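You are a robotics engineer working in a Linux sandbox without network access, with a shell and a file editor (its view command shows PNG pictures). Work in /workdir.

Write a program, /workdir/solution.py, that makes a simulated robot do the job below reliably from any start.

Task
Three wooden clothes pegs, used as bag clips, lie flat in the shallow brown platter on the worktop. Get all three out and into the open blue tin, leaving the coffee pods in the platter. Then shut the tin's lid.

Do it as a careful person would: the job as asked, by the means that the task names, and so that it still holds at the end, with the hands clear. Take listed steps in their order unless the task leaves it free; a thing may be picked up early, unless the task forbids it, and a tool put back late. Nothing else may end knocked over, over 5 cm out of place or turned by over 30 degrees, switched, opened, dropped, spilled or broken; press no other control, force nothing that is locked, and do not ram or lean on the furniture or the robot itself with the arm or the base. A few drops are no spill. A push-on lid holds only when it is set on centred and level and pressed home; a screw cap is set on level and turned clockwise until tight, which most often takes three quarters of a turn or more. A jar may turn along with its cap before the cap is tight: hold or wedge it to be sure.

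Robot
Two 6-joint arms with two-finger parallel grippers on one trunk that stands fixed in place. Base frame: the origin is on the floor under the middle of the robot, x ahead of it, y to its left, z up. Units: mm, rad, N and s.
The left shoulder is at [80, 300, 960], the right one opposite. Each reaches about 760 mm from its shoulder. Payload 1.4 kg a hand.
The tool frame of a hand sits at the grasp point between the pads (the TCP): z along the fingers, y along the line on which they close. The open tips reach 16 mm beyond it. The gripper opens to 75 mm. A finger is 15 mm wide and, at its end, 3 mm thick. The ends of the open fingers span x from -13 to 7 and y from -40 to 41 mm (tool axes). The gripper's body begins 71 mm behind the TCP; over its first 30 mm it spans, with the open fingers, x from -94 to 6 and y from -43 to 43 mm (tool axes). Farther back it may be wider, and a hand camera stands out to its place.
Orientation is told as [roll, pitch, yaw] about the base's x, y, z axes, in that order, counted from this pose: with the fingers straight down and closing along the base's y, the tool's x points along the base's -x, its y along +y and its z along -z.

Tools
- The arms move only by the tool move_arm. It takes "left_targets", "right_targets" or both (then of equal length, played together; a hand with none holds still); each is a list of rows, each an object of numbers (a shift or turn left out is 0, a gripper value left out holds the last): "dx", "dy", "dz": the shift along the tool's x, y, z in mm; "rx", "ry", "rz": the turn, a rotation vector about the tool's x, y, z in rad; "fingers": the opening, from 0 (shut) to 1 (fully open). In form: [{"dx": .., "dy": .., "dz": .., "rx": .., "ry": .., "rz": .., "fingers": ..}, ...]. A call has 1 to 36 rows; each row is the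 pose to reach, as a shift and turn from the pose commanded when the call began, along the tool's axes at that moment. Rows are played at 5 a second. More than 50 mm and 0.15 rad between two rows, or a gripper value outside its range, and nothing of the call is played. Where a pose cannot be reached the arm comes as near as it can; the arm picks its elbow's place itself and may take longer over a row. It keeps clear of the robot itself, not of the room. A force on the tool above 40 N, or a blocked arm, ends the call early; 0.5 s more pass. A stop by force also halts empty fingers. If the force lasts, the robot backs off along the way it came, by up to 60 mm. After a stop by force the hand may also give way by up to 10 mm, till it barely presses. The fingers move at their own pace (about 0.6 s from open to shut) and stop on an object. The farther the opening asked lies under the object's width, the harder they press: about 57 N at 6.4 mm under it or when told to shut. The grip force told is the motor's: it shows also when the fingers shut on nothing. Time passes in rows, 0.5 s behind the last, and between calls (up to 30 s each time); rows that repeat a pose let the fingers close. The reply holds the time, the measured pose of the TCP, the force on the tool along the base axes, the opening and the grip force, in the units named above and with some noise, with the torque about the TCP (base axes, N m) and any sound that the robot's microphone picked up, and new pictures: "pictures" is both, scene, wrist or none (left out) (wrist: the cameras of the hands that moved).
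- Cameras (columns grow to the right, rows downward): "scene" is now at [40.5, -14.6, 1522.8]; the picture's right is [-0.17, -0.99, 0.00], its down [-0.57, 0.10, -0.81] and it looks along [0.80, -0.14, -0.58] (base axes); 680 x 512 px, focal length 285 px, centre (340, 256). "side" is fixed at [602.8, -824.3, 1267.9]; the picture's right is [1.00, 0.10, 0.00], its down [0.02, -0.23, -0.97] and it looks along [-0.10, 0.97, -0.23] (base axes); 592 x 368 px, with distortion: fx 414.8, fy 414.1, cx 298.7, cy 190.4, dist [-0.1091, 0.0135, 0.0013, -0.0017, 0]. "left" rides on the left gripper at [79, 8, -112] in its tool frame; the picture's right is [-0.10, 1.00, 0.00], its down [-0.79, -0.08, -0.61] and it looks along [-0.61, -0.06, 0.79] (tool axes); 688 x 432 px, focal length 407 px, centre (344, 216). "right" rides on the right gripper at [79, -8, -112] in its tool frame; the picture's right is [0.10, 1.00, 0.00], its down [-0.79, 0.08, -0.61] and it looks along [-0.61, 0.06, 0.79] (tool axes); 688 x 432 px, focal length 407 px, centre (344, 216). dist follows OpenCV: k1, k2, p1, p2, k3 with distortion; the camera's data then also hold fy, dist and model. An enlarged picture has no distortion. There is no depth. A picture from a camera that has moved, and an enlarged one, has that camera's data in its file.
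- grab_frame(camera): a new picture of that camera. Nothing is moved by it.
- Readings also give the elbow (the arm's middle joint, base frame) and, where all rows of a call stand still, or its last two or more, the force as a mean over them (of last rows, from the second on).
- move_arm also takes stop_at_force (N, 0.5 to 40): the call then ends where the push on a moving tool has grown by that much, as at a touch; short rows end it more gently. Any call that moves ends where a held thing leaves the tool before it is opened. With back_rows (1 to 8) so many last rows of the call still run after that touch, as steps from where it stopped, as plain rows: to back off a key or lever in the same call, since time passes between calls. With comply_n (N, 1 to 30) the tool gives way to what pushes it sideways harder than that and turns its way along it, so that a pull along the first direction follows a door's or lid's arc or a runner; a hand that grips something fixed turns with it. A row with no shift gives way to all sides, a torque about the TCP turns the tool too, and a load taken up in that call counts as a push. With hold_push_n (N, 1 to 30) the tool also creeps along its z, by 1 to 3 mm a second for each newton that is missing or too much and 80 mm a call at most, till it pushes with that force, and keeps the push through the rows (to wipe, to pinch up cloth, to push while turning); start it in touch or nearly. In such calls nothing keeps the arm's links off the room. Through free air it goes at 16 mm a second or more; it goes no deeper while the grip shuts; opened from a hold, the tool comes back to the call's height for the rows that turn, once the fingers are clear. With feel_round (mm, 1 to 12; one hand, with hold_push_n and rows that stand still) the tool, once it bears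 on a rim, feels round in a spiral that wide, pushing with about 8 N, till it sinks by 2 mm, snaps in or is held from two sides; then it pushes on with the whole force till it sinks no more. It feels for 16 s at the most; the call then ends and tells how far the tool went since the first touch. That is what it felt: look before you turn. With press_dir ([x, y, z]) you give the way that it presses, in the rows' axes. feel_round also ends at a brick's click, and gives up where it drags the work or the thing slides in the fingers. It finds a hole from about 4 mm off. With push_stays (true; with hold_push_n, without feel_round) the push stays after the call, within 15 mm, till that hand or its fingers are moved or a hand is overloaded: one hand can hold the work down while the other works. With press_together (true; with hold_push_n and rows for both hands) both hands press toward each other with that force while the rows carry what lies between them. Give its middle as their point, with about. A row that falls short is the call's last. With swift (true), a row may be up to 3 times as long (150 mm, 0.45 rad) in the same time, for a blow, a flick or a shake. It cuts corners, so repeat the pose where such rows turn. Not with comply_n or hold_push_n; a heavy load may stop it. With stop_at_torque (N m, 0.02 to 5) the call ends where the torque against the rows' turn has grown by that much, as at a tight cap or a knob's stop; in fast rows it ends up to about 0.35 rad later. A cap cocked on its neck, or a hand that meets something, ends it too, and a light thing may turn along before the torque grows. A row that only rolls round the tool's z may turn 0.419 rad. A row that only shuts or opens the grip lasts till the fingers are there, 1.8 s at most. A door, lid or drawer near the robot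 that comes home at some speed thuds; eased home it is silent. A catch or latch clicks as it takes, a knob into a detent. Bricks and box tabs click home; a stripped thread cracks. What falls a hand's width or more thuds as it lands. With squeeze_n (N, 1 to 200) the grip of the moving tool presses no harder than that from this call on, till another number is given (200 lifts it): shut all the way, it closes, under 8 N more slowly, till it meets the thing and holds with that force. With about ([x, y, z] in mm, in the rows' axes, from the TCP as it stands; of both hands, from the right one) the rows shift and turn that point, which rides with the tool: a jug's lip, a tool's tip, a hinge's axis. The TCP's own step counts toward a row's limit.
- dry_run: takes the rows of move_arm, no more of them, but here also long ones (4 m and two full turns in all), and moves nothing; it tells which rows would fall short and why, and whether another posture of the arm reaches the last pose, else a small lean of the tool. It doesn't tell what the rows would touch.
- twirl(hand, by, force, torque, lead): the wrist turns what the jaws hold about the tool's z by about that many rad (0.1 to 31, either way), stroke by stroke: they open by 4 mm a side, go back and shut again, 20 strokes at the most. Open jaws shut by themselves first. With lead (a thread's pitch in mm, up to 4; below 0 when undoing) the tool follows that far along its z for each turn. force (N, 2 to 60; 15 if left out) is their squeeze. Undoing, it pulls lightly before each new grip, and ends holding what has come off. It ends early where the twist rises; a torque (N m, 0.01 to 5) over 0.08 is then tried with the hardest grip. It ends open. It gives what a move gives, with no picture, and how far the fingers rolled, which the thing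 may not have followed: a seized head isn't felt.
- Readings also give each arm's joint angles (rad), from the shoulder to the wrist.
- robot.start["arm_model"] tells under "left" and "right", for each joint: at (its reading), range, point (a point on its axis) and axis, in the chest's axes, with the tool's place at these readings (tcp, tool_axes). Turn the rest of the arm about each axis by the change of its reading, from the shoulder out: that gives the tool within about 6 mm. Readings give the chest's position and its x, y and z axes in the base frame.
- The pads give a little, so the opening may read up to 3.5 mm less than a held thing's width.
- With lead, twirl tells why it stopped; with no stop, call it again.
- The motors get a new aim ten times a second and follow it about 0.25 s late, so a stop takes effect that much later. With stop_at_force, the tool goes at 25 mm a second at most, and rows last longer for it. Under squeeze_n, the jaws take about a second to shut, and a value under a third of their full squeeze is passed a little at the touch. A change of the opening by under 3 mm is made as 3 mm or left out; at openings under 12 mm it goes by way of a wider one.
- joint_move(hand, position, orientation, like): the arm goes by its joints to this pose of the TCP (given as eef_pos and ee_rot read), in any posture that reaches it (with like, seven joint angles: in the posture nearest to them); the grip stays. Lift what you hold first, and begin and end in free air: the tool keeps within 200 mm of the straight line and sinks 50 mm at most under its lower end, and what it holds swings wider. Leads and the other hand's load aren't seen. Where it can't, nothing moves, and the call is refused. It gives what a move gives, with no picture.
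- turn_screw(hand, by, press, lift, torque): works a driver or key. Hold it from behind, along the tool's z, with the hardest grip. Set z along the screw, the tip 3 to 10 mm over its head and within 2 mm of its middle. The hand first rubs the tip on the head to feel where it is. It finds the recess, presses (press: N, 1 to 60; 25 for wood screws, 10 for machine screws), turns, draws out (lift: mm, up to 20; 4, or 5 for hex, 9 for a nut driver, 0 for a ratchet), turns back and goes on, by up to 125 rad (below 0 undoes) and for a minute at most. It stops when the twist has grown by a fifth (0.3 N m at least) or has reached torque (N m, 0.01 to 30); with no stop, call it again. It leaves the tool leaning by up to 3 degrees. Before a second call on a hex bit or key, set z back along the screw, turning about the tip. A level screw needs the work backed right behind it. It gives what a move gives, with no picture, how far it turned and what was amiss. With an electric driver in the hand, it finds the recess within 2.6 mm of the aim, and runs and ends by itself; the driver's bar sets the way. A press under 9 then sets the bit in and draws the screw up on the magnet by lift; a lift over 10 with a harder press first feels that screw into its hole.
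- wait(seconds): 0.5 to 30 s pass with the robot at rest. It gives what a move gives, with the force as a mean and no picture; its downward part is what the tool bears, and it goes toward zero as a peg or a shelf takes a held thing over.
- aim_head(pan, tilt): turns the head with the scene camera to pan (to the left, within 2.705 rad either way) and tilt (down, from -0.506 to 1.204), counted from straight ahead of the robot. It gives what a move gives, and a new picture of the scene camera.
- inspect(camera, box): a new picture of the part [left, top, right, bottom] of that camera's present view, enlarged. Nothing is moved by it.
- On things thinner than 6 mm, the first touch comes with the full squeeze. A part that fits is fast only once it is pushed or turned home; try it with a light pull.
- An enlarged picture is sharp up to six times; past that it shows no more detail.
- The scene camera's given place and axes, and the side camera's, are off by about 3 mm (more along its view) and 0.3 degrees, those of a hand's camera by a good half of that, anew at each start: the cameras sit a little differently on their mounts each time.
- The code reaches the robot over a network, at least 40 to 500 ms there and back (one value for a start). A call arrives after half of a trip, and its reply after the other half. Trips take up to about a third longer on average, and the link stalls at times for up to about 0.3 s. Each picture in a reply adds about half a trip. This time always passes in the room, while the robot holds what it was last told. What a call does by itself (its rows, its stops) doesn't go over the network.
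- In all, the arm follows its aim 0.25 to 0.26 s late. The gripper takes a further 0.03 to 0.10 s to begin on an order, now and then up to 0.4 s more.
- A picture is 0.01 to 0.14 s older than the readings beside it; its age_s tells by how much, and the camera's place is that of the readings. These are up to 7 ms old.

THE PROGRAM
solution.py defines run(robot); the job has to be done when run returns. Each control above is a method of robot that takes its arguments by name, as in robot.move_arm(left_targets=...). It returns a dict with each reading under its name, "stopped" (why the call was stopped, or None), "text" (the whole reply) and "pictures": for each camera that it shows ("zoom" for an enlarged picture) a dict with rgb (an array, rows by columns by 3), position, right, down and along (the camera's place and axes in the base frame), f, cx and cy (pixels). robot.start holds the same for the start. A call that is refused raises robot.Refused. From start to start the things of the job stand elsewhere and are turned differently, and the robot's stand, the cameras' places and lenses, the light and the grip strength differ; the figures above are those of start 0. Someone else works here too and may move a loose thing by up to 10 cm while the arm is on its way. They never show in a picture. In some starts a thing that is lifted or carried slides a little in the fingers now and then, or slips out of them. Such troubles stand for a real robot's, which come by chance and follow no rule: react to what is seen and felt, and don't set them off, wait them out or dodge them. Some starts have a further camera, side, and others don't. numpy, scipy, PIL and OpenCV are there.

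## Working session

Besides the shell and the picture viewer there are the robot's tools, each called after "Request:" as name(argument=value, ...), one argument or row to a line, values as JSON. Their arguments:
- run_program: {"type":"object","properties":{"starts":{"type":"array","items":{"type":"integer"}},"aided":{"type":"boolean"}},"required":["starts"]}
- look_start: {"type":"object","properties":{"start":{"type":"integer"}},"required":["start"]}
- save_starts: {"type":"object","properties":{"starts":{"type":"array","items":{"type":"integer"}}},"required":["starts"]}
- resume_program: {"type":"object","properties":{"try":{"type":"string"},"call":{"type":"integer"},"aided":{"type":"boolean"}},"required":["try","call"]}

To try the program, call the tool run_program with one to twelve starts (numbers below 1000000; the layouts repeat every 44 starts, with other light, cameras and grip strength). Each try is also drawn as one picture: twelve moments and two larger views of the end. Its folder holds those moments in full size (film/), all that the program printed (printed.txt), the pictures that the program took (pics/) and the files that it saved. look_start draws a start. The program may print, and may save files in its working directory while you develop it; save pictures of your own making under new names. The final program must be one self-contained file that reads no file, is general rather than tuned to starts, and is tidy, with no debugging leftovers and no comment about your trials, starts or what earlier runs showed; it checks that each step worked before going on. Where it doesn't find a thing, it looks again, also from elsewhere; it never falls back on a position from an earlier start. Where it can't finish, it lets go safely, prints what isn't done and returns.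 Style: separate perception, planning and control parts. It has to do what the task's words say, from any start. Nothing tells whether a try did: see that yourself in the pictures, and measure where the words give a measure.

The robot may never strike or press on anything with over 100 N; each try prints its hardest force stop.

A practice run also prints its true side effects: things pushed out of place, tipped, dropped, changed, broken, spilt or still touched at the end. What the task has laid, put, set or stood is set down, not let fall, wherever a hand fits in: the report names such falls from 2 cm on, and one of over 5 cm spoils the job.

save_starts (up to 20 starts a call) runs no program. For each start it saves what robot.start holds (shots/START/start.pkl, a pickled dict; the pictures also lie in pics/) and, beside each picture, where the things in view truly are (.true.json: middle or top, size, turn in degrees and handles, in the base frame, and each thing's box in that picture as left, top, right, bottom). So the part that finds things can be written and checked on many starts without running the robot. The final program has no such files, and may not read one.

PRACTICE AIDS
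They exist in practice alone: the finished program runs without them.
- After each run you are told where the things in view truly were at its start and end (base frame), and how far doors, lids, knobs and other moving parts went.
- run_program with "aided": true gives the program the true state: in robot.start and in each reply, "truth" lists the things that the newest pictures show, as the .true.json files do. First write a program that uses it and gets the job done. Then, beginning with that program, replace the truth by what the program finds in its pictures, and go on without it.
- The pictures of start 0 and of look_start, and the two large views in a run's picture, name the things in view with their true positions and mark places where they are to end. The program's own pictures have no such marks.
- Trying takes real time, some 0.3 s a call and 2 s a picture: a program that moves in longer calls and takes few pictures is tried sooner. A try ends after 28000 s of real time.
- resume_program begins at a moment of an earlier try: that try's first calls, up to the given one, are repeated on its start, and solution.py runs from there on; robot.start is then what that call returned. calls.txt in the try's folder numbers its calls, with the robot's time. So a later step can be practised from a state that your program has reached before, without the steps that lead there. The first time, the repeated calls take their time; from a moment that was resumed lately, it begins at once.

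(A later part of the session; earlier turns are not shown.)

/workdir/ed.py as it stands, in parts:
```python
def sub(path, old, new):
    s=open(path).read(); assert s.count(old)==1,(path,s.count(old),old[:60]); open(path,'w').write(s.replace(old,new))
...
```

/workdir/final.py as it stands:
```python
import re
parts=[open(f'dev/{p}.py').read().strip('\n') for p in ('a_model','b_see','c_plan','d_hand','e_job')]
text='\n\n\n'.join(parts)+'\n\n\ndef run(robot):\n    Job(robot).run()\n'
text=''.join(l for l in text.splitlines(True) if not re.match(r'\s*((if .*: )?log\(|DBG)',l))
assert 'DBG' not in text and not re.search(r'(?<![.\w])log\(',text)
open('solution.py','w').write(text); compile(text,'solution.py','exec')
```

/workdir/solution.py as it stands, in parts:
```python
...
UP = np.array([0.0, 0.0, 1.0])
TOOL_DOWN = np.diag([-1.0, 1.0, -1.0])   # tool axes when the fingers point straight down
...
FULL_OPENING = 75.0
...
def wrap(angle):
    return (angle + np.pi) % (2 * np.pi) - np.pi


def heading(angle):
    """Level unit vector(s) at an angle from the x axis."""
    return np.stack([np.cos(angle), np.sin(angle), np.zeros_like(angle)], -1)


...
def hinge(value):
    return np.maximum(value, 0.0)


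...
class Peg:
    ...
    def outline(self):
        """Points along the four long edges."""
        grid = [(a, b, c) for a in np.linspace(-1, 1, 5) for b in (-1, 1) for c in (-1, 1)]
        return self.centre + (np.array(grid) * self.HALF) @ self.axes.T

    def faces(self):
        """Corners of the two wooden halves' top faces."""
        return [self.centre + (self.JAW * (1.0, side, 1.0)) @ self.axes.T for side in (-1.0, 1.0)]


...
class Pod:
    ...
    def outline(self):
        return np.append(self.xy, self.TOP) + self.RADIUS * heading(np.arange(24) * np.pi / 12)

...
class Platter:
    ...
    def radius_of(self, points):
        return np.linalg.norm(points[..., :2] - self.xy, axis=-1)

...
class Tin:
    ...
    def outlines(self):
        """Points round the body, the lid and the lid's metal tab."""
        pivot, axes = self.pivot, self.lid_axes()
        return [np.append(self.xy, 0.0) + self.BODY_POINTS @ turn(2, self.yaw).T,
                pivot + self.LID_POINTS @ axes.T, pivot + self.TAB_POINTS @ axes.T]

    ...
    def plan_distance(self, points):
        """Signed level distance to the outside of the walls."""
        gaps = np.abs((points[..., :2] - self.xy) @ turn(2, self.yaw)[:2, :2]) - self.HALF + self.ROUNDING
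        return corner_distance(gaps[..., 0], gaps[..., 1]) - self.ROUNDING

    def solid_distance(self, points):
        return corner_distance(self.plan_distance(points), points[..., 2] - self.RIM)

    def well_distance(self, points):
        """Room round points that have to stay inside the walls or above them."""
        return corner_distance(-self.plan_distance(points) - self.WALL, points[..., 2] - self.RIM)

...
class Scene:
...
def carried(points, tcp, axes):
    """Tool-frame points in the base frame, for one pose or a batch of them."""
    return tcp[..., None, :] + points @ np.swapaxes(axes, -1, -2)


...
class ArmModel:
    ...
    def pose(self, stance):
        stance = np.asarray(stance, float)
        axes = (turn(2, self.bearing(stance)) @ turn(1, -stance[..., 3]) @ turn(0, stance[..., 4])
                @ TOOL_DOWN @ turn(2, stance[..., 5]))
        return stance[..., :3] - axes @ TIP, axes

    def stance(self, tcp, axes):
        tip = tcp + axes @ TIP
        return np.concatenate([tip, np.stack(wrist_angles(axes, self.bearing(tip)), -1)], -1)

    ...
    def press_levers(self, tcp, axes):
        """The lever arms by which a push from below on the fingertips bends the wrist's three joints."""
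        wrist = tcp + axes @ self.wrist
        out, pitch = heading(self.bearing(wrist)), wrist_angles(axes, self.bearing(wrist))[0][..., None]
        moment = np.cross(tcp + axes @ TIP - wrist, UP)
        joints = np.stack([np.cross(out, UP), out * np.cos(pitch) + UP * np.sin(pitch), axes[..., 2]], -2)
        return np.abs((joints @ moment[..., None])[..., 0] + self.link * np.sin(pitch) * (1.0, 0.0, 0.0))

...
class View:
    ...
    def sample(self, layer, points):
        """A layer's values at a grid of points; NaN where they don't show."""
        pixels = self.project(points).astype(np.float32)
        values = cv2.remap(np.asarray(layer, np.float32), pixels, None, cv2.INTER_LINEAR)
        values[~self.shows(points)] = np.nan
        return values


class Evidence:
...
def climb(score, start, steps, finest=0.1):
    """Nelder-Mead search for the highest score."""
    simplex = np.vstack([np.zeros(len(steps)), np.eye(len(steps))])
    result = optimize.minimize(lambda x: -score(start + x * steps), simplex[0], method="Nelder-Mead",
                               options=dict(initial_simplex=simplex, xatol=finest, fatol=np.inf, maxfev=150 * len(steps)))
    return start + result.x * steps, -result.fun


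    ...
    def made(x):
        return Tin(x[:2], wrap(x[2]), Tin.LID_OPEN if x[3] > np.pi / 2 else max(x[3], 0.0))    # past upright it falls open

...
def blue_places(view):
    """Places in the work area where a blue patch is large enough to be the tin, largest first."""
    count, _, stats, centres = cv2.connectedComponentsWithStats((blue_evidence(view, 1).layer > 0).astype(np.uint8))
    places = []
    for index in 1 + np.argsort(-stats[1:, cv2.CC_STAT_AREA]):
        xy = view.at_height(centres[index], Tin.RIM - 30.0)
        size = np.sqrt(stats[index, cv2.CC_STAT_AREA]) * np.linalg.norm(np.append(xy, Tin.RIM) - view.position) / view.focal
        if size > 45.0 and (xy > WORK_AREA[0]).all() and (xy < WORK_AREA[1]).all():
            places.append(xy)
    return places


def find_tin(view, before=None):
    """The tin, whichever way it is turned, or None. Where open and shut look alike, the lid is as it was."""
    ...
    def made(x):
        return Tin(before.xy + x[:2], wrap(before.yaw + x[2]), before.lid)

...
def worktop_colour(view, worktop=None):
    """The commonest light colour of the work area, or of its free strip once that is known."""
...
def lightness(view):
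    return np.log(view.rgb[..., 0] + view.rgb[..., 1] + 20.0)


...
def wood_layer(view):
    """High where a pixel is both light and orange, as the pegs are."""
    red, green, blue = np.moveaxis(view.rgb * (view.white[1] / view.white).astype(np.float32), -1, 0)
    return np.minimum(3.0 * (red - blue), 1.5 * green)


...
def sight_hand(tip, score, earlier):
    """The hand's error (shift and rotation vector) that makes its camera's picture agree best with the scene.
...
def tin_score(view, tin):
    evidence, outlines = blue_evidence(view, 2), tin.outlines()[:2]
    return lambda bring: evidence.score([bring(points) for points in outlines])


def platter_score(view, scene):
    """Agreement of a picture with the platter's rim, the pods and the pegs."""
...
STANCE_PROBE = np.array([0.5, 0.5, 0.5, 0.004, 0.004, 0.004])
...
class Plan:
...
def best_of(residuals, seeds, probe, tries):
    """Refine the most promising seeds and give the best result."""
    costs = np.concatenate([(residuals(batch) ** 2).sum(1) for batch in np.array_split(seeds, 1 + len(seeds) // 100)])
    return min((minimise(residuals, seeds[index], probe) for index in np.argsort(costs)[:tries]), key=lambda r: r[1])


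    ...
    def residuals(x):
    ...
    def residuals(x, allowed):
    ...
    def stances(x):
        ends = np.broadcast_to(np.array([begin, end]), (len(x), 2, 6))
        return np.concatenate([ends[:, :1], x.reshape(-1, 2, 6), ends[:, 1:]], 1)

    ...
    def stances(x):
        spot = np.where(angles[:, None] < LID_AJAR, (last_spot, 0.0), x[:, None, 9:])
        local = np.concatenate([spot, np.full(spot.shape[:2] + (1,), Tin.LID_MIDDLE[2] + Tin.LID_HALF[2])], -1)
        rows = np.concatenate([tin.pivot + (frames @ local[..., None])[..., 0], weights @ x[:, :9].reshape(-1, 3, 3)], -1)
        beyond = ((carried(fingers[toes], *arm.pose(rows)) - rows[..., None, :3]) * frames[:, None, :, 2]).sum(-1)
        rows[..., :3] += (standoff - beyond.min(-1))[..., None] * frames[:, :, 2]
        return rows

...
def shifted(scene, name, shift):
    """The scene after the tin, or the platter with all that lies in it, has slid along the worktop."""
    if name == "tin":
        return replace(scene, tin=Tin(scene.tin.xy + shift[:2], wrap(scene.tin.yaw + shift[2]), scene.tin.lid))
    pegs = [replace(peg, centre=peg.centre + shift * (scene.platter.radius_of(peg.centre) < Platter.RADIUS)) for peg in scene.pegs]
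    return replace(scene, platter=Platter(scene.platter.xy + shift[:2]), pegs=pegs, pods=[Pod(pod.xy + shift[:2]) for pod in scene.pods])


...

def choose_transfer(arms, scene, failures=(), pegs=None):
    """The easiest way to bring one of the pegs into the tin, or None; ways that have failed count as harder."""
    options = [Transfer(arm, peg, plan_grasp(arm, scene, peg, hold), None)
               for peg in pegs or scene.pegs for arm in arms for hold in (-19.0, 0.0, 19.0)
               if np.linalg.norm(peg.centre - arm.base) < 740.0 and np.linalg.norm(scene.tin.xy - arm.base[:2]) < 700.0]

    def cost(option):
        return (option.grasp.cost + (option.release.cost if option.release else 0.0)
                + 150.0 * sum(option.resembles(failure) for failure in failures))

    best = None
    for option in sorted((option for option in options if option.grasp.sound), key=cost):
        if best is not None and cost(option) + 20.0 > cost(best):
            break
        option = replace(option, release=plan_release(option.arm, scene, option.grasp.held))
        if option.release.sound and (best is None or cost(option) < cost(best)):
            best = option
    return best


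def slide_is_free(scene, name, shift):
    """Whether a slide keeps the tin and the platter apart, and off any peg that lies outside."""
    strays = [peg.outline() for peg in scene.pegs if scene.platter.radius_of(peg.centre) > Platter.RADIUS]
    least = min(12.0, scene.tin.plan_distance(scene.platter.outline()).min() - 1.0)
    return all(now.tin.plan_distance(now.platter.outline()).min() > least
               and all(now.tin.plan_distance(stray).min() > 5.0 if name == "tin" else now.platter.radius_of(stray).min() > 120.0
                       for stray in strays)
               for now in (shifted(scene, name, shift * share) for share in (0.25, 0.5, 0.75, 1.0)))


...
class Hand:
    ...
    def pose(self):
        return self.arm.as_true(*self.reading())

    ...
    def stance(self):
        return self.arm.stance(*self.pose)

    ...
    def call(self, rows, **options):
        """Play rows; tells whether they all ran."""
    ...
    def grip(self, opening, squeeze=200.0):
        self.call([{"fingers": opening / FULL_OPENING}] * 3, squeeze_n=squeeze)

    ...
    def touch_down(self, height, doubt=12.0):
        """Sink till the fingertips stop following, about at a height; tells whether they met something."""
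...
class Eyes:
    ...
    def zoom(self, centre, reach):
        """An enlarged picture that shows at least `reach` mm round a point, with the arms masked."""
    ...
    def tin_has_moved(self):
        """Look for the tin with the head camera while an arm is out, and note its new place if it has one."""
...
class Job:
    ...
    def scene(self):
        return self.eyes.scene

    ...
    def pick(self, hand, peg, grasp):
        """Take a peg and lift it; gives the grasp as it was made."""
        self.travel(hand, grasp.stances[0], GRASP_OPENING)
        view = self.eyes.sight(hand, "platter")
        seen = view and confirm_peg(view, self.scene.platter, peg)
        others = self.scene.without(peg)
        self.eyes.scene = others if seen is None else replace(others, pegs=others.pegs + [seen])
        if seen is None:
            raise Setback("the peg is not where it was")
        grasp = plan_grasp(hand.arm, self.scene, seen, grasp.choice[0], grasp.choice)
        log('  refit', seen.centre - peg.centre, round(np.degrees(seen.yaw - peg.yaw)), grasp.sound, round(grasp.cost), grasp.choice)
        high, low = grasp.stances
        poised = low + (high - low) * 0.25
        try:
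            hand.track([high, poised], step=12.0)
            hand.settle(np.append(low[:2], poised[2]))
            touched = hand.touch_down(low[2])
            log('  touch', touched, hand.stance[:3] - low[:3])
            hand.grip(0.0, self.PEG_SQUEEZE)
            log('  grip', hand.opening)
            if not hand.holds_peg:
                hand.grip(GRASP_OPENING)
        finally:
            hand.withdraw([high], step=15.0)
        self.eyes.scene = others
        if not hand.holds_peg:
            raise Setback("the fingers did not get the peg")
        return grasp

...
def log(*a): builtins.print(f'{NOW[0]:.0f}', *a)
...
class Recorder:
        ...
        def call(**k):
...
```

```bash
cd /workdir && cp -r dev dev_v042 && cat ed.py && python3 - <<'EOF'
from ed import *
sub(B,"    count, _, stats, centres = cv2.connectedComponentsWithStats","    _, _, stats, centres = cv2.connectedComponentsWithStats")
sub(J,"""            touched = hand.touch_down(low[2])
            log('  touch', touched, hand.stance[:3] - low[:3])
""","""            hand.touch_down(low[2])
            log('  touch', hand.stance[:3] - low[:3])
""")
EOF
python3 final.py && python3 lint.py && awk 'length>120 {print FILENAME": "FNR": "length": "$0}' solution.py
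```

```text
def sub(path, old, new):
    s=open(path).read(); assert s.count(old)==1,(path,s.count(old),old[:60]); open(path,'w').write(s.replace(old,new))
def between(path, a, b, new):
    s=open(path).read(); i=s.index(a); j=s.index(b,i); open(path,'w').write(s[:i]+new+s[j:])
H,J,C,A,B,X='dev/d_hand.py','dev/e_job.py','dev/c_plan.py','dev/a_model.py','dev/b_see.py','dev/x_log.py'
unused ['__init__']
undefined set()
[(367, 137), (515, 127), (556, 134), (636, 130), (787, 131), (788, 127), (799, 128), (801, 139), (1030, 126), (1112, 131), (1139, 128), (1171, 135), (1201, 131), (1202, 137), (1305, 128), (1427, 126), (1469, 137), (1505, 135), (1587, 129), (1641, 128), (1790, 131), (1796, 127)]
solution.py: 367: 137:         self.parts = np.cumsum([len(plate) + len(motor), len(camera), 1])     # where the camera, the wrist's motor and the forearm begin
solution.py: 431: 125:         motor = tcp + axes @ self.wrist + 66.0 * (heading(swivel) * np.cos(pitch)[..., None] + UP * np.sin(pitch)[..., None])
solution.py: 501: 124:         high, low = (ndimage.uniform_filter(pick(layer, 7), 5) for pick in (ndimage.maximum_filter, ndimage.minimum_filter))
solution.py: 515: 127:         inner, outer = (self.layer[band] for band in (inside > cv2.erode(inside, kernel), cv2.dilate(inside, kernel) > inside))
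solution.py: 523: 122:                                options=dict(initial_simplex=simplex, xatol=finest, fatol=np.inf, maxfev=150 * len(steps)))
solution.py: 554: 123:         return Tin(x[:2], wrap(x[2]), Tin.LID_OPEN if x[3] > np.pi / 2 else max(x[3], 0.0))    # past upright it falls open
solution.py: 556: 134:     x, score = climb(lambda x: evidence.score(made(x).outlines()[:2]), np.array([*tin.xy, tin.yaw, tin.lid]), np.array(steps), finest)
solution.py: 566: 124:         size = np.sqrt(stats[index, cv2.CC_STAT_AREA]) * np.linalg.norm(np.append(xy, Tin.RIM) - view.position) / view.focal
solution.py: 582: 125:     seeds = [Tin(xy, yaw, lid) for xy in places[:2] for yaw in np.arange(8) * np.pi / 4 for lid in (Tin.LID_OPEN, 1.15, 0.3)]
solution.py: 592: 124:     """The tin if a view, in which an arm may hide most of it, has its paint clearly elsewhere than before; or else None."""
solution.py: 636: 130:     inner, outer = cv2.remap(layer, (pixels + gap / 2 * np.array([-normals, normals])).astype(np.float32), None, cv2.INTER_LINEAR)
solution.py: 648: 121:     dark = np.nan_to_num(np.clip(3.0 - 6.7 * view.sample(view.rgb[..., 0], points) / worktop_colour(view)[0], -1.0, 1.0))
solution.py: 741: 122:         return (np.abs(shifts @ heading(best[index])) > 55.0) | (np.abs(shifts @ heading(best[index] + np.pi / 2)) > 11.0)
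solution.py: 787: 131:     results = [optimize.differential_evolution(loss, [(-3.6, 3.6)] * 6, init=random.normal(scale=spread, size=(45, 6)), maxiter=55,
solution.py: 788: 127:                                                tol=0.0, recombination=0.9, polish=False, seed=0) for spread in (0.7, 1.2, 1.7)]
solution.py: 799: 128:     light, wood = (cv2.GaussianBlur(layer, (0, 0), 1.5) for layer in (lightness(view), -np.log(hinge(wood_layer(view)) + 15.0)))
solution.py: 801: 139:     faces, rim, pods = [face for peg in scene.pegs for face in peg.faces()], scene.platter.outline(), [pod.outline() for pod in scene.pods]
solution.py: 838: 121:     """The scene with the small things that a view shows, in the platter or else on the worktop; hidden ones are kept."""
solution.py: 858: 122:     """Middle of the patch of the platter, or of the worktop round the tin, that the views miss; None if there is none."""
solution.py: 1020: 123:                        2.0 * hinge(Tin.RIM - Tin.FLOOR + 16.0 - heights[:, 0].min(1)), hinge(10.0 - heights[:, -1].min(1)),
solution.py: 1030: 126:         x, cost = best_of(lambda x: residuals(x, allowed), seeds if seed is None else seed[None], np.tile(STANCE_PROBE, 3), 3)
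solution.py: 1071: 124:                       for length in (30.0, 70.0, 110.0, 150.0) for rise in (-30.0, 0.0, 50.0) for tilt in (-0.2, 0.0, 0.2)])
solution.py: 1112: 131:     detours = random.normal(size=(160, 1, 6)) * (70, 70, 0, 0.2, 0.2, 0.3) + random.normal(size=(160, 2, 6)) * (40, 40, 0, 0, 0, 0)
solution.py: 1123: 123:     """A path cut into legs, which are short wherever the hand closes in on the tin; with each, whether it ends near it."""
solution.py: 1139: 128:     """How far from its hinge the lid is pressed: near its front, but well over the worktop, whose edge the tin may overhang."""
solution.py: 1162: 122:         rows = np.concatenate([tin.pivot + (frames @ local[..., None])[..., 0], weights @ x[:, :9].reshape(-1, 3, 3)], -1)
solution.py: 1171: 135:         flank = np.clip(0.5 * (np.abs(local[..., 1]) - 24.0), 0.0, 10.0) * (local[..., 0] < 80.0)     # may push on the lid's side edge
solution.py: 1180: 124:         levers = arm.press_levers(*arm.pose(stances(x)[:, -1]))     # on long ones the soft wrist gives way before the catch
solution.py: 1185: 125:                        2.0 * hinge(np.abs(x[:, 9] - 62.0) - 12.0))      # tips that ride on the lid's edge drag the tin along
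solution.py: 1201: 131:     pegs = [replace(peg, centre=peg.centre + shift * (scene.platter.radius_of(peg.centre) < Platter.RADIUS)) for peg in scene.pegs]
solution.py: 1202: 137:     return replace(scene, platter=Platter(scene.platter.xy + shift[:2]), pegs=pegs, pods=[Pod(pod.xy + shift[:2]) for pod in scene.pods])
solution.py: 1209: 123:         return np.append(scene.platter.xy, Platter.RIM) + out * Platter.RADIUS, UP * cos - out * sin, -out * cos - UP * sin
solution.py: 1243: 123:             walls = np.maximum(now.tin.solid_distance(points), now.tin.well_distance(points) if name == "tin" else -np.inf)
solution.py: 1265: 121:     return min(((arm, planner(arm, *details)) for arm in arms), key=lambda option: (not option[1].sound, option[1].cost))
solution.py: 1305: 128:                and all(now.tin.plan_distance(stray).min() > 5.0 if name == "tin" else now.platter.radius_of(stray).min() > 120.0
solution.py: 1347: 122:         transfers = list(takewhile(bool, (choose_transfer(arms, replace(after, pegs=[peg])) for peg in after.pegs[::-1])))
solution.py: 1427: 126:             rows = [dict(zip(self.ROW_KEYS, map(float, (*((p - tcp) @ axes), *Rotation.from_matrix(axes.T @ a).as_rotvec()))))
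solution.py: 1469: 137:             self.reply = self.robot.joint_move(hand=self.name, position=tcp.tolist(), like=list(self.reply[self.name + "_joint angles"]),
solution.py: 1470: 123:                                                orientation=Rotation.from_matrix(axes @ TOOL_DOWN).as_euler("xyz").tolist())
solution.py: 1499: 121:         self.call([{"fingers": width / FULL_OPENING} for width in np.arange(self.opening, 13.0, -3.5) for _ in range(2)])
solution.py: 1505: 135:         self.call([{"fingers": width / FULL_OPENING} for width in np.arange(self.opening + 3.5, opening + 3.5, 3.5) for _ in range(3)])
solution.py: 1516: 121:             if stalled >= (1 if self.stance[2] < height + 5.0 else 2) and self.stance[2] < height + doubt or stalled > 4:
solution.py: 1587: 129:         tins = (find_tin(self.zoom(np.append(xy, Tin.RIM - 20.0), 165.0), before and before.tin) for xy in blue_places(wide)[:2])
solution.py: 1603: 124:         known = shifted(before, "platter", platter.place - before.platter.place) if before else Scene(worktop, platter, tin)
solution.py: 1635: 125:         """Find the hand's true pose from its picture of the tin or platter; the corrected view, or None if they disagree."""
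solution.py: 1641: 128:         error = sight_hand(tip, tin_score(view, scene.tin) if name == "tin" else platter_score(view, scene), hand.arm.sightings)
solution.py: 1790: 131:             if self.eyes.tin_has_moved() and self.scene.tin.plan_distance(carried(release.held.outline(), *hand.pose)).max() > 0.0:
solution.py: 1796: 127:                 hand.grip(0.0, self.PEG_SQUEEZE)        # shows that the peg is gone; open fingers could jam in the tin's mouth
```

```bash
cd /workdir && python3 - <<'EOF'
from ed import *
sub(A,"""        self.parts = np.cumsum([len(plate) + len(motor), len(camera), 1])     # where the camera, the wrist's motor and the forearm begin
""","""        self.parts = np.cumsum([len(plate) + len(motor), len(camera), 1])     # first balls of camera, wrist, forearm
""")
sub(A,"""        motor = tcp + axes @ self.wrist + 66.0 * (heading(swivel) * np.cos(pitch)[..., None] + UP * np.sin(pitch)[..., None])
""","""        ahead = heading(swivel) * np.cos(pitch)[..., None] + UP * np.sin(pitch)[..., None]
        motor = tcp + axes @ self.wrist + 66.0 * ahead
""")
sub(B,"""        high, low = (ndimage.uniform_filter(pick(layer, 7), 5) for pick in (ndimage.maximum_filter, ndimage.minimum_filter))
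""","""        high = ndimage.uniform_filter(ndimage.maximum_filter(layer, 7), 5)
        low = ndimage.uniform_filter(ndimage.minimum_filter(layer, 7), 5)
""")
sub(B,"""        inner, outer = (self.layer[band] for band in (inside > cv2.erode(inside, kernel), cv2.dilate(inside, kernel) > inside))
""","""        inner, outer = self.layer[inside > cv2.erode(inside, kernel)], self.layer[cv2.dilate(inside, kernel) > inside]
""")
sub(B,"""    result = optimize.minimize(lambda x: -score(start + x * steps), simplex[0], method="Nelder-Mead",
                               options=dict(initial_simplex=simplex, xatol=finest, fatol=np.inf, maxfev=150 * len(steps)))
""","""    options = dict(initial_simplex=simplex, xatol=finest, fatol=np.inf, maxfev=150 * len(steps))
    result = optimize.minimize(lambda x: -score(start + x * steps), simplex[0], method="Nelder-Mead", options=options)
""")
sub(B,"""        return Tin(x[:2], wrap(x[2]), Tin.LID_OPEN if x[3] > np.pi / 2 else max(x[3], 0.0))    # past upright it falls open

    x, score = climb(lambda x: evidence.score(made(x).outlines()[:2]), np.array([*tin.xy, tin.yaw, tin.lid]), np.array(steps), finest)
""","""        lid = Tin.LID_OPEN if x[3] > np.pi / 2 else max(x[3], 0.0)      # past upright it falls open
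        return Tin(x[:2], wrap(x[2]), lid)

    start = np.append(tin.place, tin.lid)
    x, score = climb(lambda x: evidence.score(made(x).outlines()[:2]), start, np.array(steps), finest)
""")
sub(B,"""        size = np.sqrt(stats[index, cv2.CC_STAT_AREA]) * np.linalg.norm(np.append(xy, Tin.RIM) - view.position) / view.focal
""","""        distance = np.linalg.norm(np.append(xy, Tin.RIM) - view.position)
        size = np.sqrt(stats[index, cv2.CC_STAT_AREA]) * distance / view.focal
""")
sub(B,"""    seeds = [Tin(xy, yaw, lid) for xy in places[:2] for yaw in np.arange(8) * np.pi / 4 for lid in (Tin.LID_OPEN, 1.15, 0.3)]
""","""    seeds = [Tin(xy, yaw, lid) for xy in places[:2] for yaw in np.arange(8) * np.pi / 4
             for lid in (Tin.LID_OPEN, 1.15, 0.3)]
""")
sub(B,'''    """The tin if a view, in which an arm may hide most of it, has its paint clearly elsewhere than before; or else None."""''',
 '''    """The tin if its paint is clearly elsewhere than before, or else None; an arm may hide most of it."""''')
sub(B,"""    inner, outer = cv2.remap(layer, (pixels + gap / 2 * np.array([-normals, normals])).astype(np.float32), None, cv2.INTER_LINEAR)
""","""    sides = pixels + gap / 2 * np.array([-normals, normals])
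    inner, outer = cv2.remap(layer, sides.astype(np.float32), None, cv2.INTER_LINEAR)
""")
sub(B,"""    dark = np.nan_to_num(np.clip(3.0 - 6.7 * view.sample(view.rgb[..., 0], points) / worktop_colour(view)[0], -1.0, 1.0))
""","""    red = view.sample(view.rgb[..., 0], points) / worktop_colour(view)[0]
    dark = np.nan_to_num(np.clip(3.0 - 6.7 * red, -1.0, 1.0))
""")
sub(B,"""        return (np.abs(shifts @ heading(best[index])) > 55.0) | (np.abs(shifts @ heading(best[index] + np.pi / 2)) > 11.0)
""","""        yaw = best[index]
        return (np.abs(shifts @ heading(yaw)) > 55.0) | (np.abs(shifts @ heading(yaw + np.pi / 2)) > 11.0)
""")
sub(B,"""    results = [optimize.differential_evolution(loss, [(-3.6, 3.6)] * 6, init=random.normal(scale=spread, size=(45, 6)), maxiter=55,
                                               tol=0.0, recombination=0.9, polish=False, seed=0) for spread in (0.7, 1.2, 1.7)]
""","""    results = [optimize.differential_evolution(loss, [(-3.6, 3.6)] * 6, init=random.normal(scale=spread, size=(45, 6)),
                                               maxiter=55, tol=0.0, recombination=0.9, polish=False, seed=0)
               for spread in (0.7, 1.2, 1.7)]
""")
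sub(B,"""    light, wood = (cv2.GaussianBlur(layer, (0, 0), 1.5) for layer in (lightness(view), -np.log(hinge(wood_layer(view)) + 15.0)))
""","""    light = cv2.GaussianBlur(lightness(view), (0, 0), 1.5)
    wood = cv2.GaussianBlur(-np.log(hinge(wood_layer(view)) + 15.0), (0, 0), 1.5)
""")
sub(B,"""    faces, rim, pods = [face for peg in scene.pegs for face in peg.faces()], scene.platter.outline(), [pod.outline() for pod in scene.pods]
""","""    faces = [face for peg in scene.pegs for face in peg.faces()]
    rim, pods = scene.platter.outline(), [pod.outline() for pod in scene.pods]
""")
sub(B,'''    """The scene with the small things that a view shows, in the platter or else on the worktop; hidden ones are kept."""''',
 '''    """The scene with the small things that a view shows in the platter, or on the worktop; hidden ones are kept."""''')
sub(B,'''    """Middle of the patch of the platter, or of the worktop round the tin, that the views miss; None if there is none."""''',
 '''    """Middle of the patch of the platter, or of the worktop round the tin, that the views miss; or else None."""''')
sub(C,"""                       2.0 * hinge(Tin.RIM - Tin.FLOOR + 16.0 - heights[:, 0].min(1)), hinge(10.0 - heights[:, -1].min(1)),
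                       9.0 * drop / allowed, hinge(drop - allowed), 0.2 * (keys[:, 1, 2] - keys[:, ::2, 2].mean(1)),
""","""                       2.0 * hinge(Tin.RIM - Tin.FLOOR + 16.0 - heights[:, 0].min(1)),
                       hinge(10.0 - heights[:, -1].min(1)), 9.0 * drop / allowed, hinge(drop - allowed),
                       0.2 * (keys[:, 1, 2] - keys[:, ::2, 2].mean(1)),
""")
sub(C,"""        x, cost = best_of(lambda x: residuals(x, allowed), seeds if seed is None else seed[None], np.tile(STANCE_PROBE, 3), 3)
""","""        x, cost = best_of(lambda x: residuals(x, allowed), seeds if seed is None else seed[None],
                          np.tile(STANCE_PROBE, 3), 3)
""")
sub(C,"""                      for length in (30.0, 70.0, 110.0, 150.0) for rise in (-30.0, 0.0, 50.0) for tilt in (-0.2, 0.0, 0.2)])
""","""                      for length in (30.0, 70.0, 110.0, 150.0) for rise in (-30.0, 0.0, 50.0)
                      for tilt in (-0.2, 0.0, 0.2)])
""")
sub(C,"""    detours = random.normal(size=(160, 1, 6)) * (70, 70, 0, 0.2, 0.2, 0.3) + random.normal(size=(160, 2, 6)) * (40, 40, 0, 0, 0, 0)
""","""    detours = (random.normal(size=(160, 1, 6)) * (70, 70, 0, 0.2, 0.2, 0.3)
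               + random.normal(size=(160, 2, 6)) * (40, 40, 0, 0, 0, 0))
""")
sub(C,'''    """A path cut into legs, which are short wherever the hand closes in on the tin; with each, whether it ends near it."""''',
 '''    """A path cut into legs, short ones where the hand closes in on the tin; with each, whether it ends near it."""''')
sub(C,'''    """How far from its hinge the lid is pressed: near its front, but well over the worktop, whose edge the tin may overhang."""''',
 '''    """How far from its hinge the lid is pressed: near its front, but over the worktop, which the tin may overhang."""''')
sub(C,"""        rows = np.concatenate([tin.pivot + (frames @ local[..., None])[..., 0], weights @ x[:, :9].reshape(-1, 3, 3)], -1)
""","""        tips = tin.pivot + (frames @ local[..., None])[..., 0]
        rows = np.concatenate([tips, weights @ x[:, :9].reshape(-1, 3, 3)], -1)
""")
sub(C,"""        flank = np.clip(0.5 * (np.abs(local[..., 1]) - 24.0), 0.0, 10.0) * (local[..., 0] < 80.0)     # may push on the lid's side edge
""","""        # The fingers' flanks may bear on the lid's side edge.
        flank = np.clip(0.5 * (np.abs(local[..., 1]) - 24.0), 0.0, 10.0) * (local[..., 0] < 80.0)
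""")
sub(C,"""        levers = arm.press_levers(*arm.pose(stances(x)[:, -1]))     # on long ones the soft wrist gives way before the catch
""","""        levers = arm.press_levers(*arm.pose(stances(x)[:, -1]))     # on long ones the soft wrist gives way
""")
sub(C,"""# tips that ride on the lid's edge drag the tin along""","""# tips on the lid's edge would drag the tin along""")
sub(C,"""    pegs = [replace(peg, centre=peg.centre + shift * (scene.platter.radius_of(peg.centre) < Platter.RADIUS)) for peg in scene.pegs]
    return replace(scene, platter=Platter(scene.platter.xy + shift[:2]), pegs=pegs, pods=[Pod(pod.xy + shift[:2]) for pod in scene.pods])
""","""    pegs = [replace(peg, centre=peg.centre + shift * (scene.platter.radius_of(peg.centre) < Platter.RADIUS))
            for peg in scene.pegs]
    pods = [Pod(pod.xy + shift[:2]) for pod in scene.pods]
    return replace(scene, platter=Platter(scene.platter.xy + shift[:2]), pegs=pegs, pods=pods)
""")
sub(C,"""        return np.append(scene.platter.xy, Platter.RIM) + out * Platter.RADIUS, UP * cos - out * sin, -out * cos - UP * sin
""","""        rim = np.append(scene.platter.xy, Platter.RIM) + out * Platter.RADIUS
        return rim, UP * cos - out * sin, -out * cos - UP * sin
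""")
sub(C,"""            walls = np.maximum(now.tin.solid_distance(points), now.tin.well_distance(points) if name == "tin" else -np.inf)
""","""            walls = now.tin.solid_distance(points)
            if name == "tin":
                walls = np.maximum(walls, now.tin.well_distance(points))
""")
sub(C,"""    return min(((arm, planner(arm, *details)) for arm in arms), key=lambda option: (not option[1].sound, option[1].cost))
""","""    options = [(arm, planner(arm, *details)) for arm in arms]
    return min(options, key=lambda option: (not option[1].sound, option[1].cost))
""")
sub(C,"""    return all(now.tin.plan_distance(now.platter.outline()).min() > least
               and all(now.tin.plan_distance(stray).min() > 5.0 if name == "tin" else now.platter.radius_of(stray).min() > 120.0
                       for stray in strays)
""","""
    def spares(now, stray):
        return now.tin.plan_distance(stray).min() > 5.0 if name == "tin" else now.platter.radius_of(stray).min() > 120.0

    return all(now.tin.plan_distance(now.platter.outline()).min() > least and all(spares(now, stray) for stray in strays)
""")
sub(C,"""        transfers = list(takewhile(bool, (choose_transfer(arms, replace(after, pegs=[peg])) for peg in after.pegs[::-1])))
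""","""        singly = (replace(after, pegs=[peg]) for peg in after.pegs[::-1])
        transfers = list(takewhile(bool, (choose_transfer(arms, one) for one in singly)))
""")
sub(C,"def choose_transfer(arms, scene, failures=(), pegs=None):","def choose_transfer(arms, scene, failures=()):")
sub(C,"for peg in pegs or scene.pegs for arm","for peg in scene.pegs for arm")
sub(H,"""            rows = [dict(zip(self.ROW_KEYS, map(float, (*((p - tcp) @ axes), *Rotation.from_matrix(axes.T @ a).as_rotvec()))))
                    for p, a in chunk]
""","""            steps = [(*((point - tcp) @ axes), *Rotation.from_matrix(axes.T @ frame).as_rotvec()) for point, frame in chunk]
            rows = [dict(zip(self.ROW_KEYS, map(float, step))) for step in steps]
""".replace("""            steps = [(*((point - tcp) @ axes), *Rotation.from_matrix(axes.T @ frame).as_rotvec()) for point, frame in chunk]
""","""            steps = [(*((point - tcp) @ axes), *Rotation.from_matrix(axes.T @ frame).as_rotvec())
                     for point, frame in chunk]
"""))
sub(H,"""        try:
            self.reply = self.robot.joint_move(hand=self.name, position=tcp.tolist(), like=list(self.reply[self.name + "_joint angles"]),
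                                               orientation=Rotation.from_matrix(axes @ TOOL_DOWN).as_euler("xyz").tolist())
""","""        angles = Rotation.from_matrix(axes @ TOOL_DOWN).as_euler("xyz")
        try:
            self.reply = self.robot.joint_move(hand=self.name, position=tcp.tolist(), orientation=angles.tolist(),
                                               like=list(self.reply[self.name + "_joint angles"]))
""")
sub(H,"""        self.call([{"fingers": width / FULL_OPENING} for width in np.arange(self.opening, 13.0, -3.5) for _ in range(2)])
""","""        widths = np.arange(self.opening, 13.0, -3.5)
        self.call([{"fingers": width / FULL_OPENING} for width in widths for _ in range(2)])
""")
sub(H,"""        self.call([{"fingers": width / FULL_OPENING} for width in np.arange(self.opening + 3.5, opening + 3.5, 3.5) for _ in range(3)])
""","""        widths = np.arange(self.opening + 3.5, opening + 3.5, 3.5)
        self.call([{"fingers": width / FULL_OPENING} for width in widths for _ in range(3)])
""")
sub(H,"""            if stalled >= (1 if self.stance[2] < height + 5.0 else 2) and self.stance[2] < height + doubt or stalled > 4:
                return self.stance[2] < height + doubt
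""","""            above = self.stance[2] - height
            if stalled >= (1 if above < 5.0 else 2) and above < doubt or stalled > 4:
                return above < doubt
""")
sub(J,"""        tins = (find_tin(self.zoom(np.append(xy, Tin.RIM - 20.0), 165.0), before and before.tin) for xy in blue_places(wide)[:2])
""","""        tins = (find_tin(self.zoom(np.append(xy, Tin.RIM - 20.0), 165.0), before and before.tin)
                for xy in blue_places(wide)[:2])
""")
sub(J,"""        known = shifted(before, "platter", platter.place - before.platter.place) if before else Scene(worktop, platter, tin)
""","""        known = Scene(worktop, platter, tin)
        if before is not None:
            known = shifted(before, "platter", platter.place - before.platter.place)
""")
sub(J,'''        """Find the hand's true pose from its picture of the tin or platter; the corrected view, or None if they disagree."""''',
'''        """Find the hand's true pose from its picture of the tin or platter; the corrected view, or None at a misfit."""''')
sub(J,"""        error = sight_hand(tip, tin_score(view, scene.tin) if name == "tin" else platter_score(view, scene), hand.arm.sightings)
""","""        score = tin_score(view, scene.tin) if name == "tin" else platter_score(view, scene)
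        error = sight_hand(tip, score, hand.arm.sightings)
""")
sub(J,"""            if self.eyes.tin_has_moved() and self.scene.tin.plan_distance(carried(release.held.outline(), *hand.pose)).max() > 0.0:
""","""            peg = carried(release.held.outline(), *hand.pose)
            if self.eyes.tin_has_moved() and self.scene.tin.plan_distance(peg).max() > 0.0:
""")
sub(J,"""                hand.grip(0.0, self.PEG_SQUEEZE)        # shows that the peg is gone; open fingers could jam in the tin's mouth
""","""                # Shutting shows that the peg is gone, and shut fingers can't jam in the tin's mouth.
                hand.grip(0.0, self.PEG_SQUEEZE)
""")
EOF
python3 final.py && python3 lint.py && awk 'length>120 {print FILENAME": "FNR": "length": "$0}' solution.py; grep -n "choose_transfer" solution.py; grep -n "errs\|DBG\|log(" solution.py
```

```text
unused ['__init__']
undefined set()
[]
solution.py: 1203: 121:                        2.0 * hinge(np.abs(x[:, 9] - 62.0) - 12.0))      # tips on the lid's edge would drag the tin along
solution.py: 1332: 121:     return all(now.tin.plan_distance(now.platter.outline()).min() > least and all(spares(now, stray) for stray in strays)
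1304:def choose_transfer(arms, scene, failures=()):
1374:        transfers = list(takewhile(bool, (choose_transfer(arms, one) for one in singly)))
1919:            transfer = choose_transfer(self.arms, scene, self.failures)
648:    return np.log(view.rgb[..., 0] + view.rgb[..., 1] + 20.0)
679:    layer = np.log(view.rgb[..., 1] + view.rgb[..., 2] + 20.0)
736:    values = np.log(hinge(view.sample(wood_layer(view), points)) + 40.0)
768:    values = np.log(hinge(view.sample(wood_layer(view), points)) + 15.0)
810:    wood = cv2.GaussianBlur(-np.log(hinge(wood_layer(view)) + 15.0), (0, 0), 1.5)
```

```bash
cd /workdir && python3 - <<'EOF'
from ed import *
sub(C,"""# tips on the lid's edge would drag the tin along""","""# tips on the lid's edge would drag the tin""")
sub(C,"""    return all(now.tin.plan_distance(now.platter.outline()).min() > least and all(spares(now, stray) for stray in strays)
""","""    return all(now.tin.plan_distance(now.platter.outline()).min() > least
               and all(spares(now, stray) for stray in strays)
""")
EOF
python3 final.py && python3 lint.py && sed -n 1378,1480p solution.py; cat dev/x_log.py; cat an.sh
```

```text
unused ['__init__']
undefined set()
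[]
                return slides
            fallback = fallback or slides
    return fallback


# =============================================================================
# Control
# =============================================================================

class Setback(Exception):
    """A step did not work out; the job looks again and tries anew."""


class Hand:
    """Moves one arm along stances, and keeps track of the pose it has been told."""

    ROW_KEYS = ("dx", "dy", "dz", "rx", "ry", "rz")

    def __init__(self, robot, name):
        self.robot, self.name = robot, name
        self.arm = ArmModel(robot.start, name)
        self.reply = robot.start
        self.told = self.reading()
        self.trim = np.zeros(3)     # added to the aim against the soft joints' lag
        self.adrift = False         # a call was cut short, so `told` is only an estimate
        self.sounds = ""

    def reading(self):
        return read_pose(self.reply, self.name)

    @property
    def pose(self):
        return self.arm.as_true(*self.reading())

    @property
    def stance(self):
        return self.arm.stance(*self.pose)

    @property
    def aimed(self):
        """The stance that the hand has been told, less the trim."""
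        tcp, axes = self.told
        return self.arm.stance(*self.arm.as_true(tcp - self.trim, axes))

    @property
    def opening(self):
        return self.reply[self.name + "_grip_width"]

    @property
    def holds_peg(self):
        return 6.0 < self.opening < 16.0

    @property
    def is_empty(self):
        return self.opening < 2.5

    @property
    def force(self):
        return np.array(self.reply[self.name + "_force"], float)

    def as_told(self, stances):
        return list(zip(*self.arm.as_read(*self.arm.pose(stances))))

    def call(self, rows, **options):
        """Play rows; tells whether they all ran."""
        try:
            self.reply = self.robot.move_arm(**{self.name + "_targets": rows}, **options)
        except self.robot.Refused as refusal:
            raise Setback(f"a move was refused: {refusal}") from None
        self.sounds += " ".join(line for line in self.reply["text"].splitlines() if line.startswith("heard"))
        return not self.reply["stopped"] and "out of reach" not in self.reply["text"]

    def play(self, poses, dwell=0, opening=None, **options):
        """Go through poses as the motors read them, one a row; tells whether it got to the end."""
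        poses = poses + poses[-1:] * dwell
        for first in range(0, len(poses), 36):
            chunk, (tcp, axes) = poses[first:first + 36], self.told
            steps = [(*((point - tcp) @ axes), *Rotation.from_matrix(axes.T @ frame).as_rotvec())
                     for point, frame in chunk]
            rows = [dict(zip(self.ROW_KEYS, map(float, step))) for step in steps]
            if opening is not None:
                for row in rows:
                    row["fingers"] = opening / FULL_OPENING
            if not self.call(rows, **options):
                self.told, self.trim, self.adrift = self.reading(), np.zeros(3), True
                return False
            self.told = chunk[-1]
        return True

    def follow(self, stances, step=25.0, **options):
        """Go through stances in rows of about `step` mm; tells whether it got to the end."""
        rows = spaced(self.arm, np.vstack([self.aimed, stances]), step)
        return self.play([(tcp + self.trim, axes) for tcp, axes in self.as_told(rows)], **options)

    def reach(self, stances, step=25.0, **options):
        if not self.follow(stances, step, **options):
            raise Setback("the arm did not get there: " + (self.reply["stopped"] or "out of reach"))

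    def track(self, stances, step=8.0, gains=(0.7, 0.7, 0.5)):
        """Go through stances in short legs, trimming the aim after each by what the fingertips are off."""
        for stance in spaced(self.arm, np.vstack([self.aimed, stances]), step):
            self.trim = self.trim + gains * (self.aimed[:3] - self.stance[:3])
            if np.linalg.norm(self.trim) > 60.0:


import pickle, io, contextlib, traceback
np.set_printoptions(precision=1, suppress=True, linewidth=250)
DBG = {}
NOW = [0.0]
import builtins
def log(*a): builtins.print(f'{NOW[0]:.0f}', *a)
print = log
JOB = []
def dump():
    sc = JOB[0].scene
    return sc and dict(top=(sc.worktop.inward, sc.worktop.edge), platter=sc.platter.xy, tin=(sc.tin.xy, sc.tin.yaw, sc.tin.lid), pegs=[(p.centre, p.axes) for p in sc.pegs], pods=[p.xy for p in sc.pods], white=dict(JOB[0].eyes.white), err={a.hand: list(a.sightings) for a in JOB[0].arms})
def SNAP(): JOB[0].eyes.zoom(np.append(JOB[0].scene.platter.xy, 900.0), 260.0)
class Recorder:
    def __init__(self, robot):
        self.rd0 = {}; self.robot, self.start, self.Refused, self.pics, self.n, self.last = robot, robot.start, robot.Refused, [], 0, None
    def __getattr__(self, name):
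        def call(**k):
            r = getattr(self.robot, name)(**k); self.n += 1; self.rd = r if 'left_eef_pos' in r else getattr(self, 'rd0', {}); self.rd0 = self.rd; NOW[0] = r.get('time_s', NOW[0])
            if r.get('stopped'): log('   STOP', self.n, r['stopped'])
            for l in r['text'].splitlines():
                if 'out of reach' in l or (l.startswith('heard') and 'click' not in l): log('   !', self.n, l[:150])
            for cam, p in r.get('pictures', {}).items():
                self.pics.append(dict(p, rgb=cv2.imencode('.jpg', p['rgb'], [1, 96, cv2.IMWRITE_JPEG_SAMPLING_FACTOR, cv2.IMWRITE_JPEG_SAMPLING_FACTOR_444])[1], cam=cam, scene=dump(), call=self.n, t=NOW[0], truth=r.get('truth'), reply={k: v for k, v in self.rd.items() if k.startswith(('left', 'right'))}))
            if r.get('pictures') and r.get('truth'):
                t = [(t['centre'][:2], t['yaw']) for t in r['truth'] if t['name'] == 'soda tin']
                if t and (self.last is None or np.abs(np.subtract(t[0][0], self.last)).max() > 2.5): self.last = t[0][0]; log('   TRUE tin', t[0])
            return r
        return call
def run(robot):
    buf = io.StringIO(); R = Recorder(robot)
    try:
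        with contextlib.redirect_stdout(buf):
            try: JOB[:] = [Job(R)]; JOB[0].run()
            except Exception: traceback.print_exc(file=buf); raise
    finally:
        open('log.txt','w').write(buf.getvalue()); pickle.dump(R.pics, open('pics.pkl','wb'))
#!/bin/bash
# anomalies only
cd /workdir; for d in $(ls -d runs/$1); do echo "## ${d#runs/} $(tail -1 $d/log.txt | cut -c1-70) | $(grep -E ' (peg|slide|shut) ' $d/log.txt | grep -v Setback | awk '{ if ($2=="peg") printf "%s%s/%s/%s ", substr($3,1,1), $(NF-2), $(NF-1), $NF; else if ($2=="slide") printf "S%s ", substr($3,1,1); else printf "L%s%s ", substr($3,1,1), $NF }')"
grep -E "Setback|STOP|HOME|moved\? \(|unsound|Trace|pressed False|refused|found False|  ! " $d/log.txt | sed -E 's/\.0([], ])/\1/g; s/\. / /g; s/ +/ /g; s/array//g; s/np.float32//g' | cut -c1-${2:-110}; done
```

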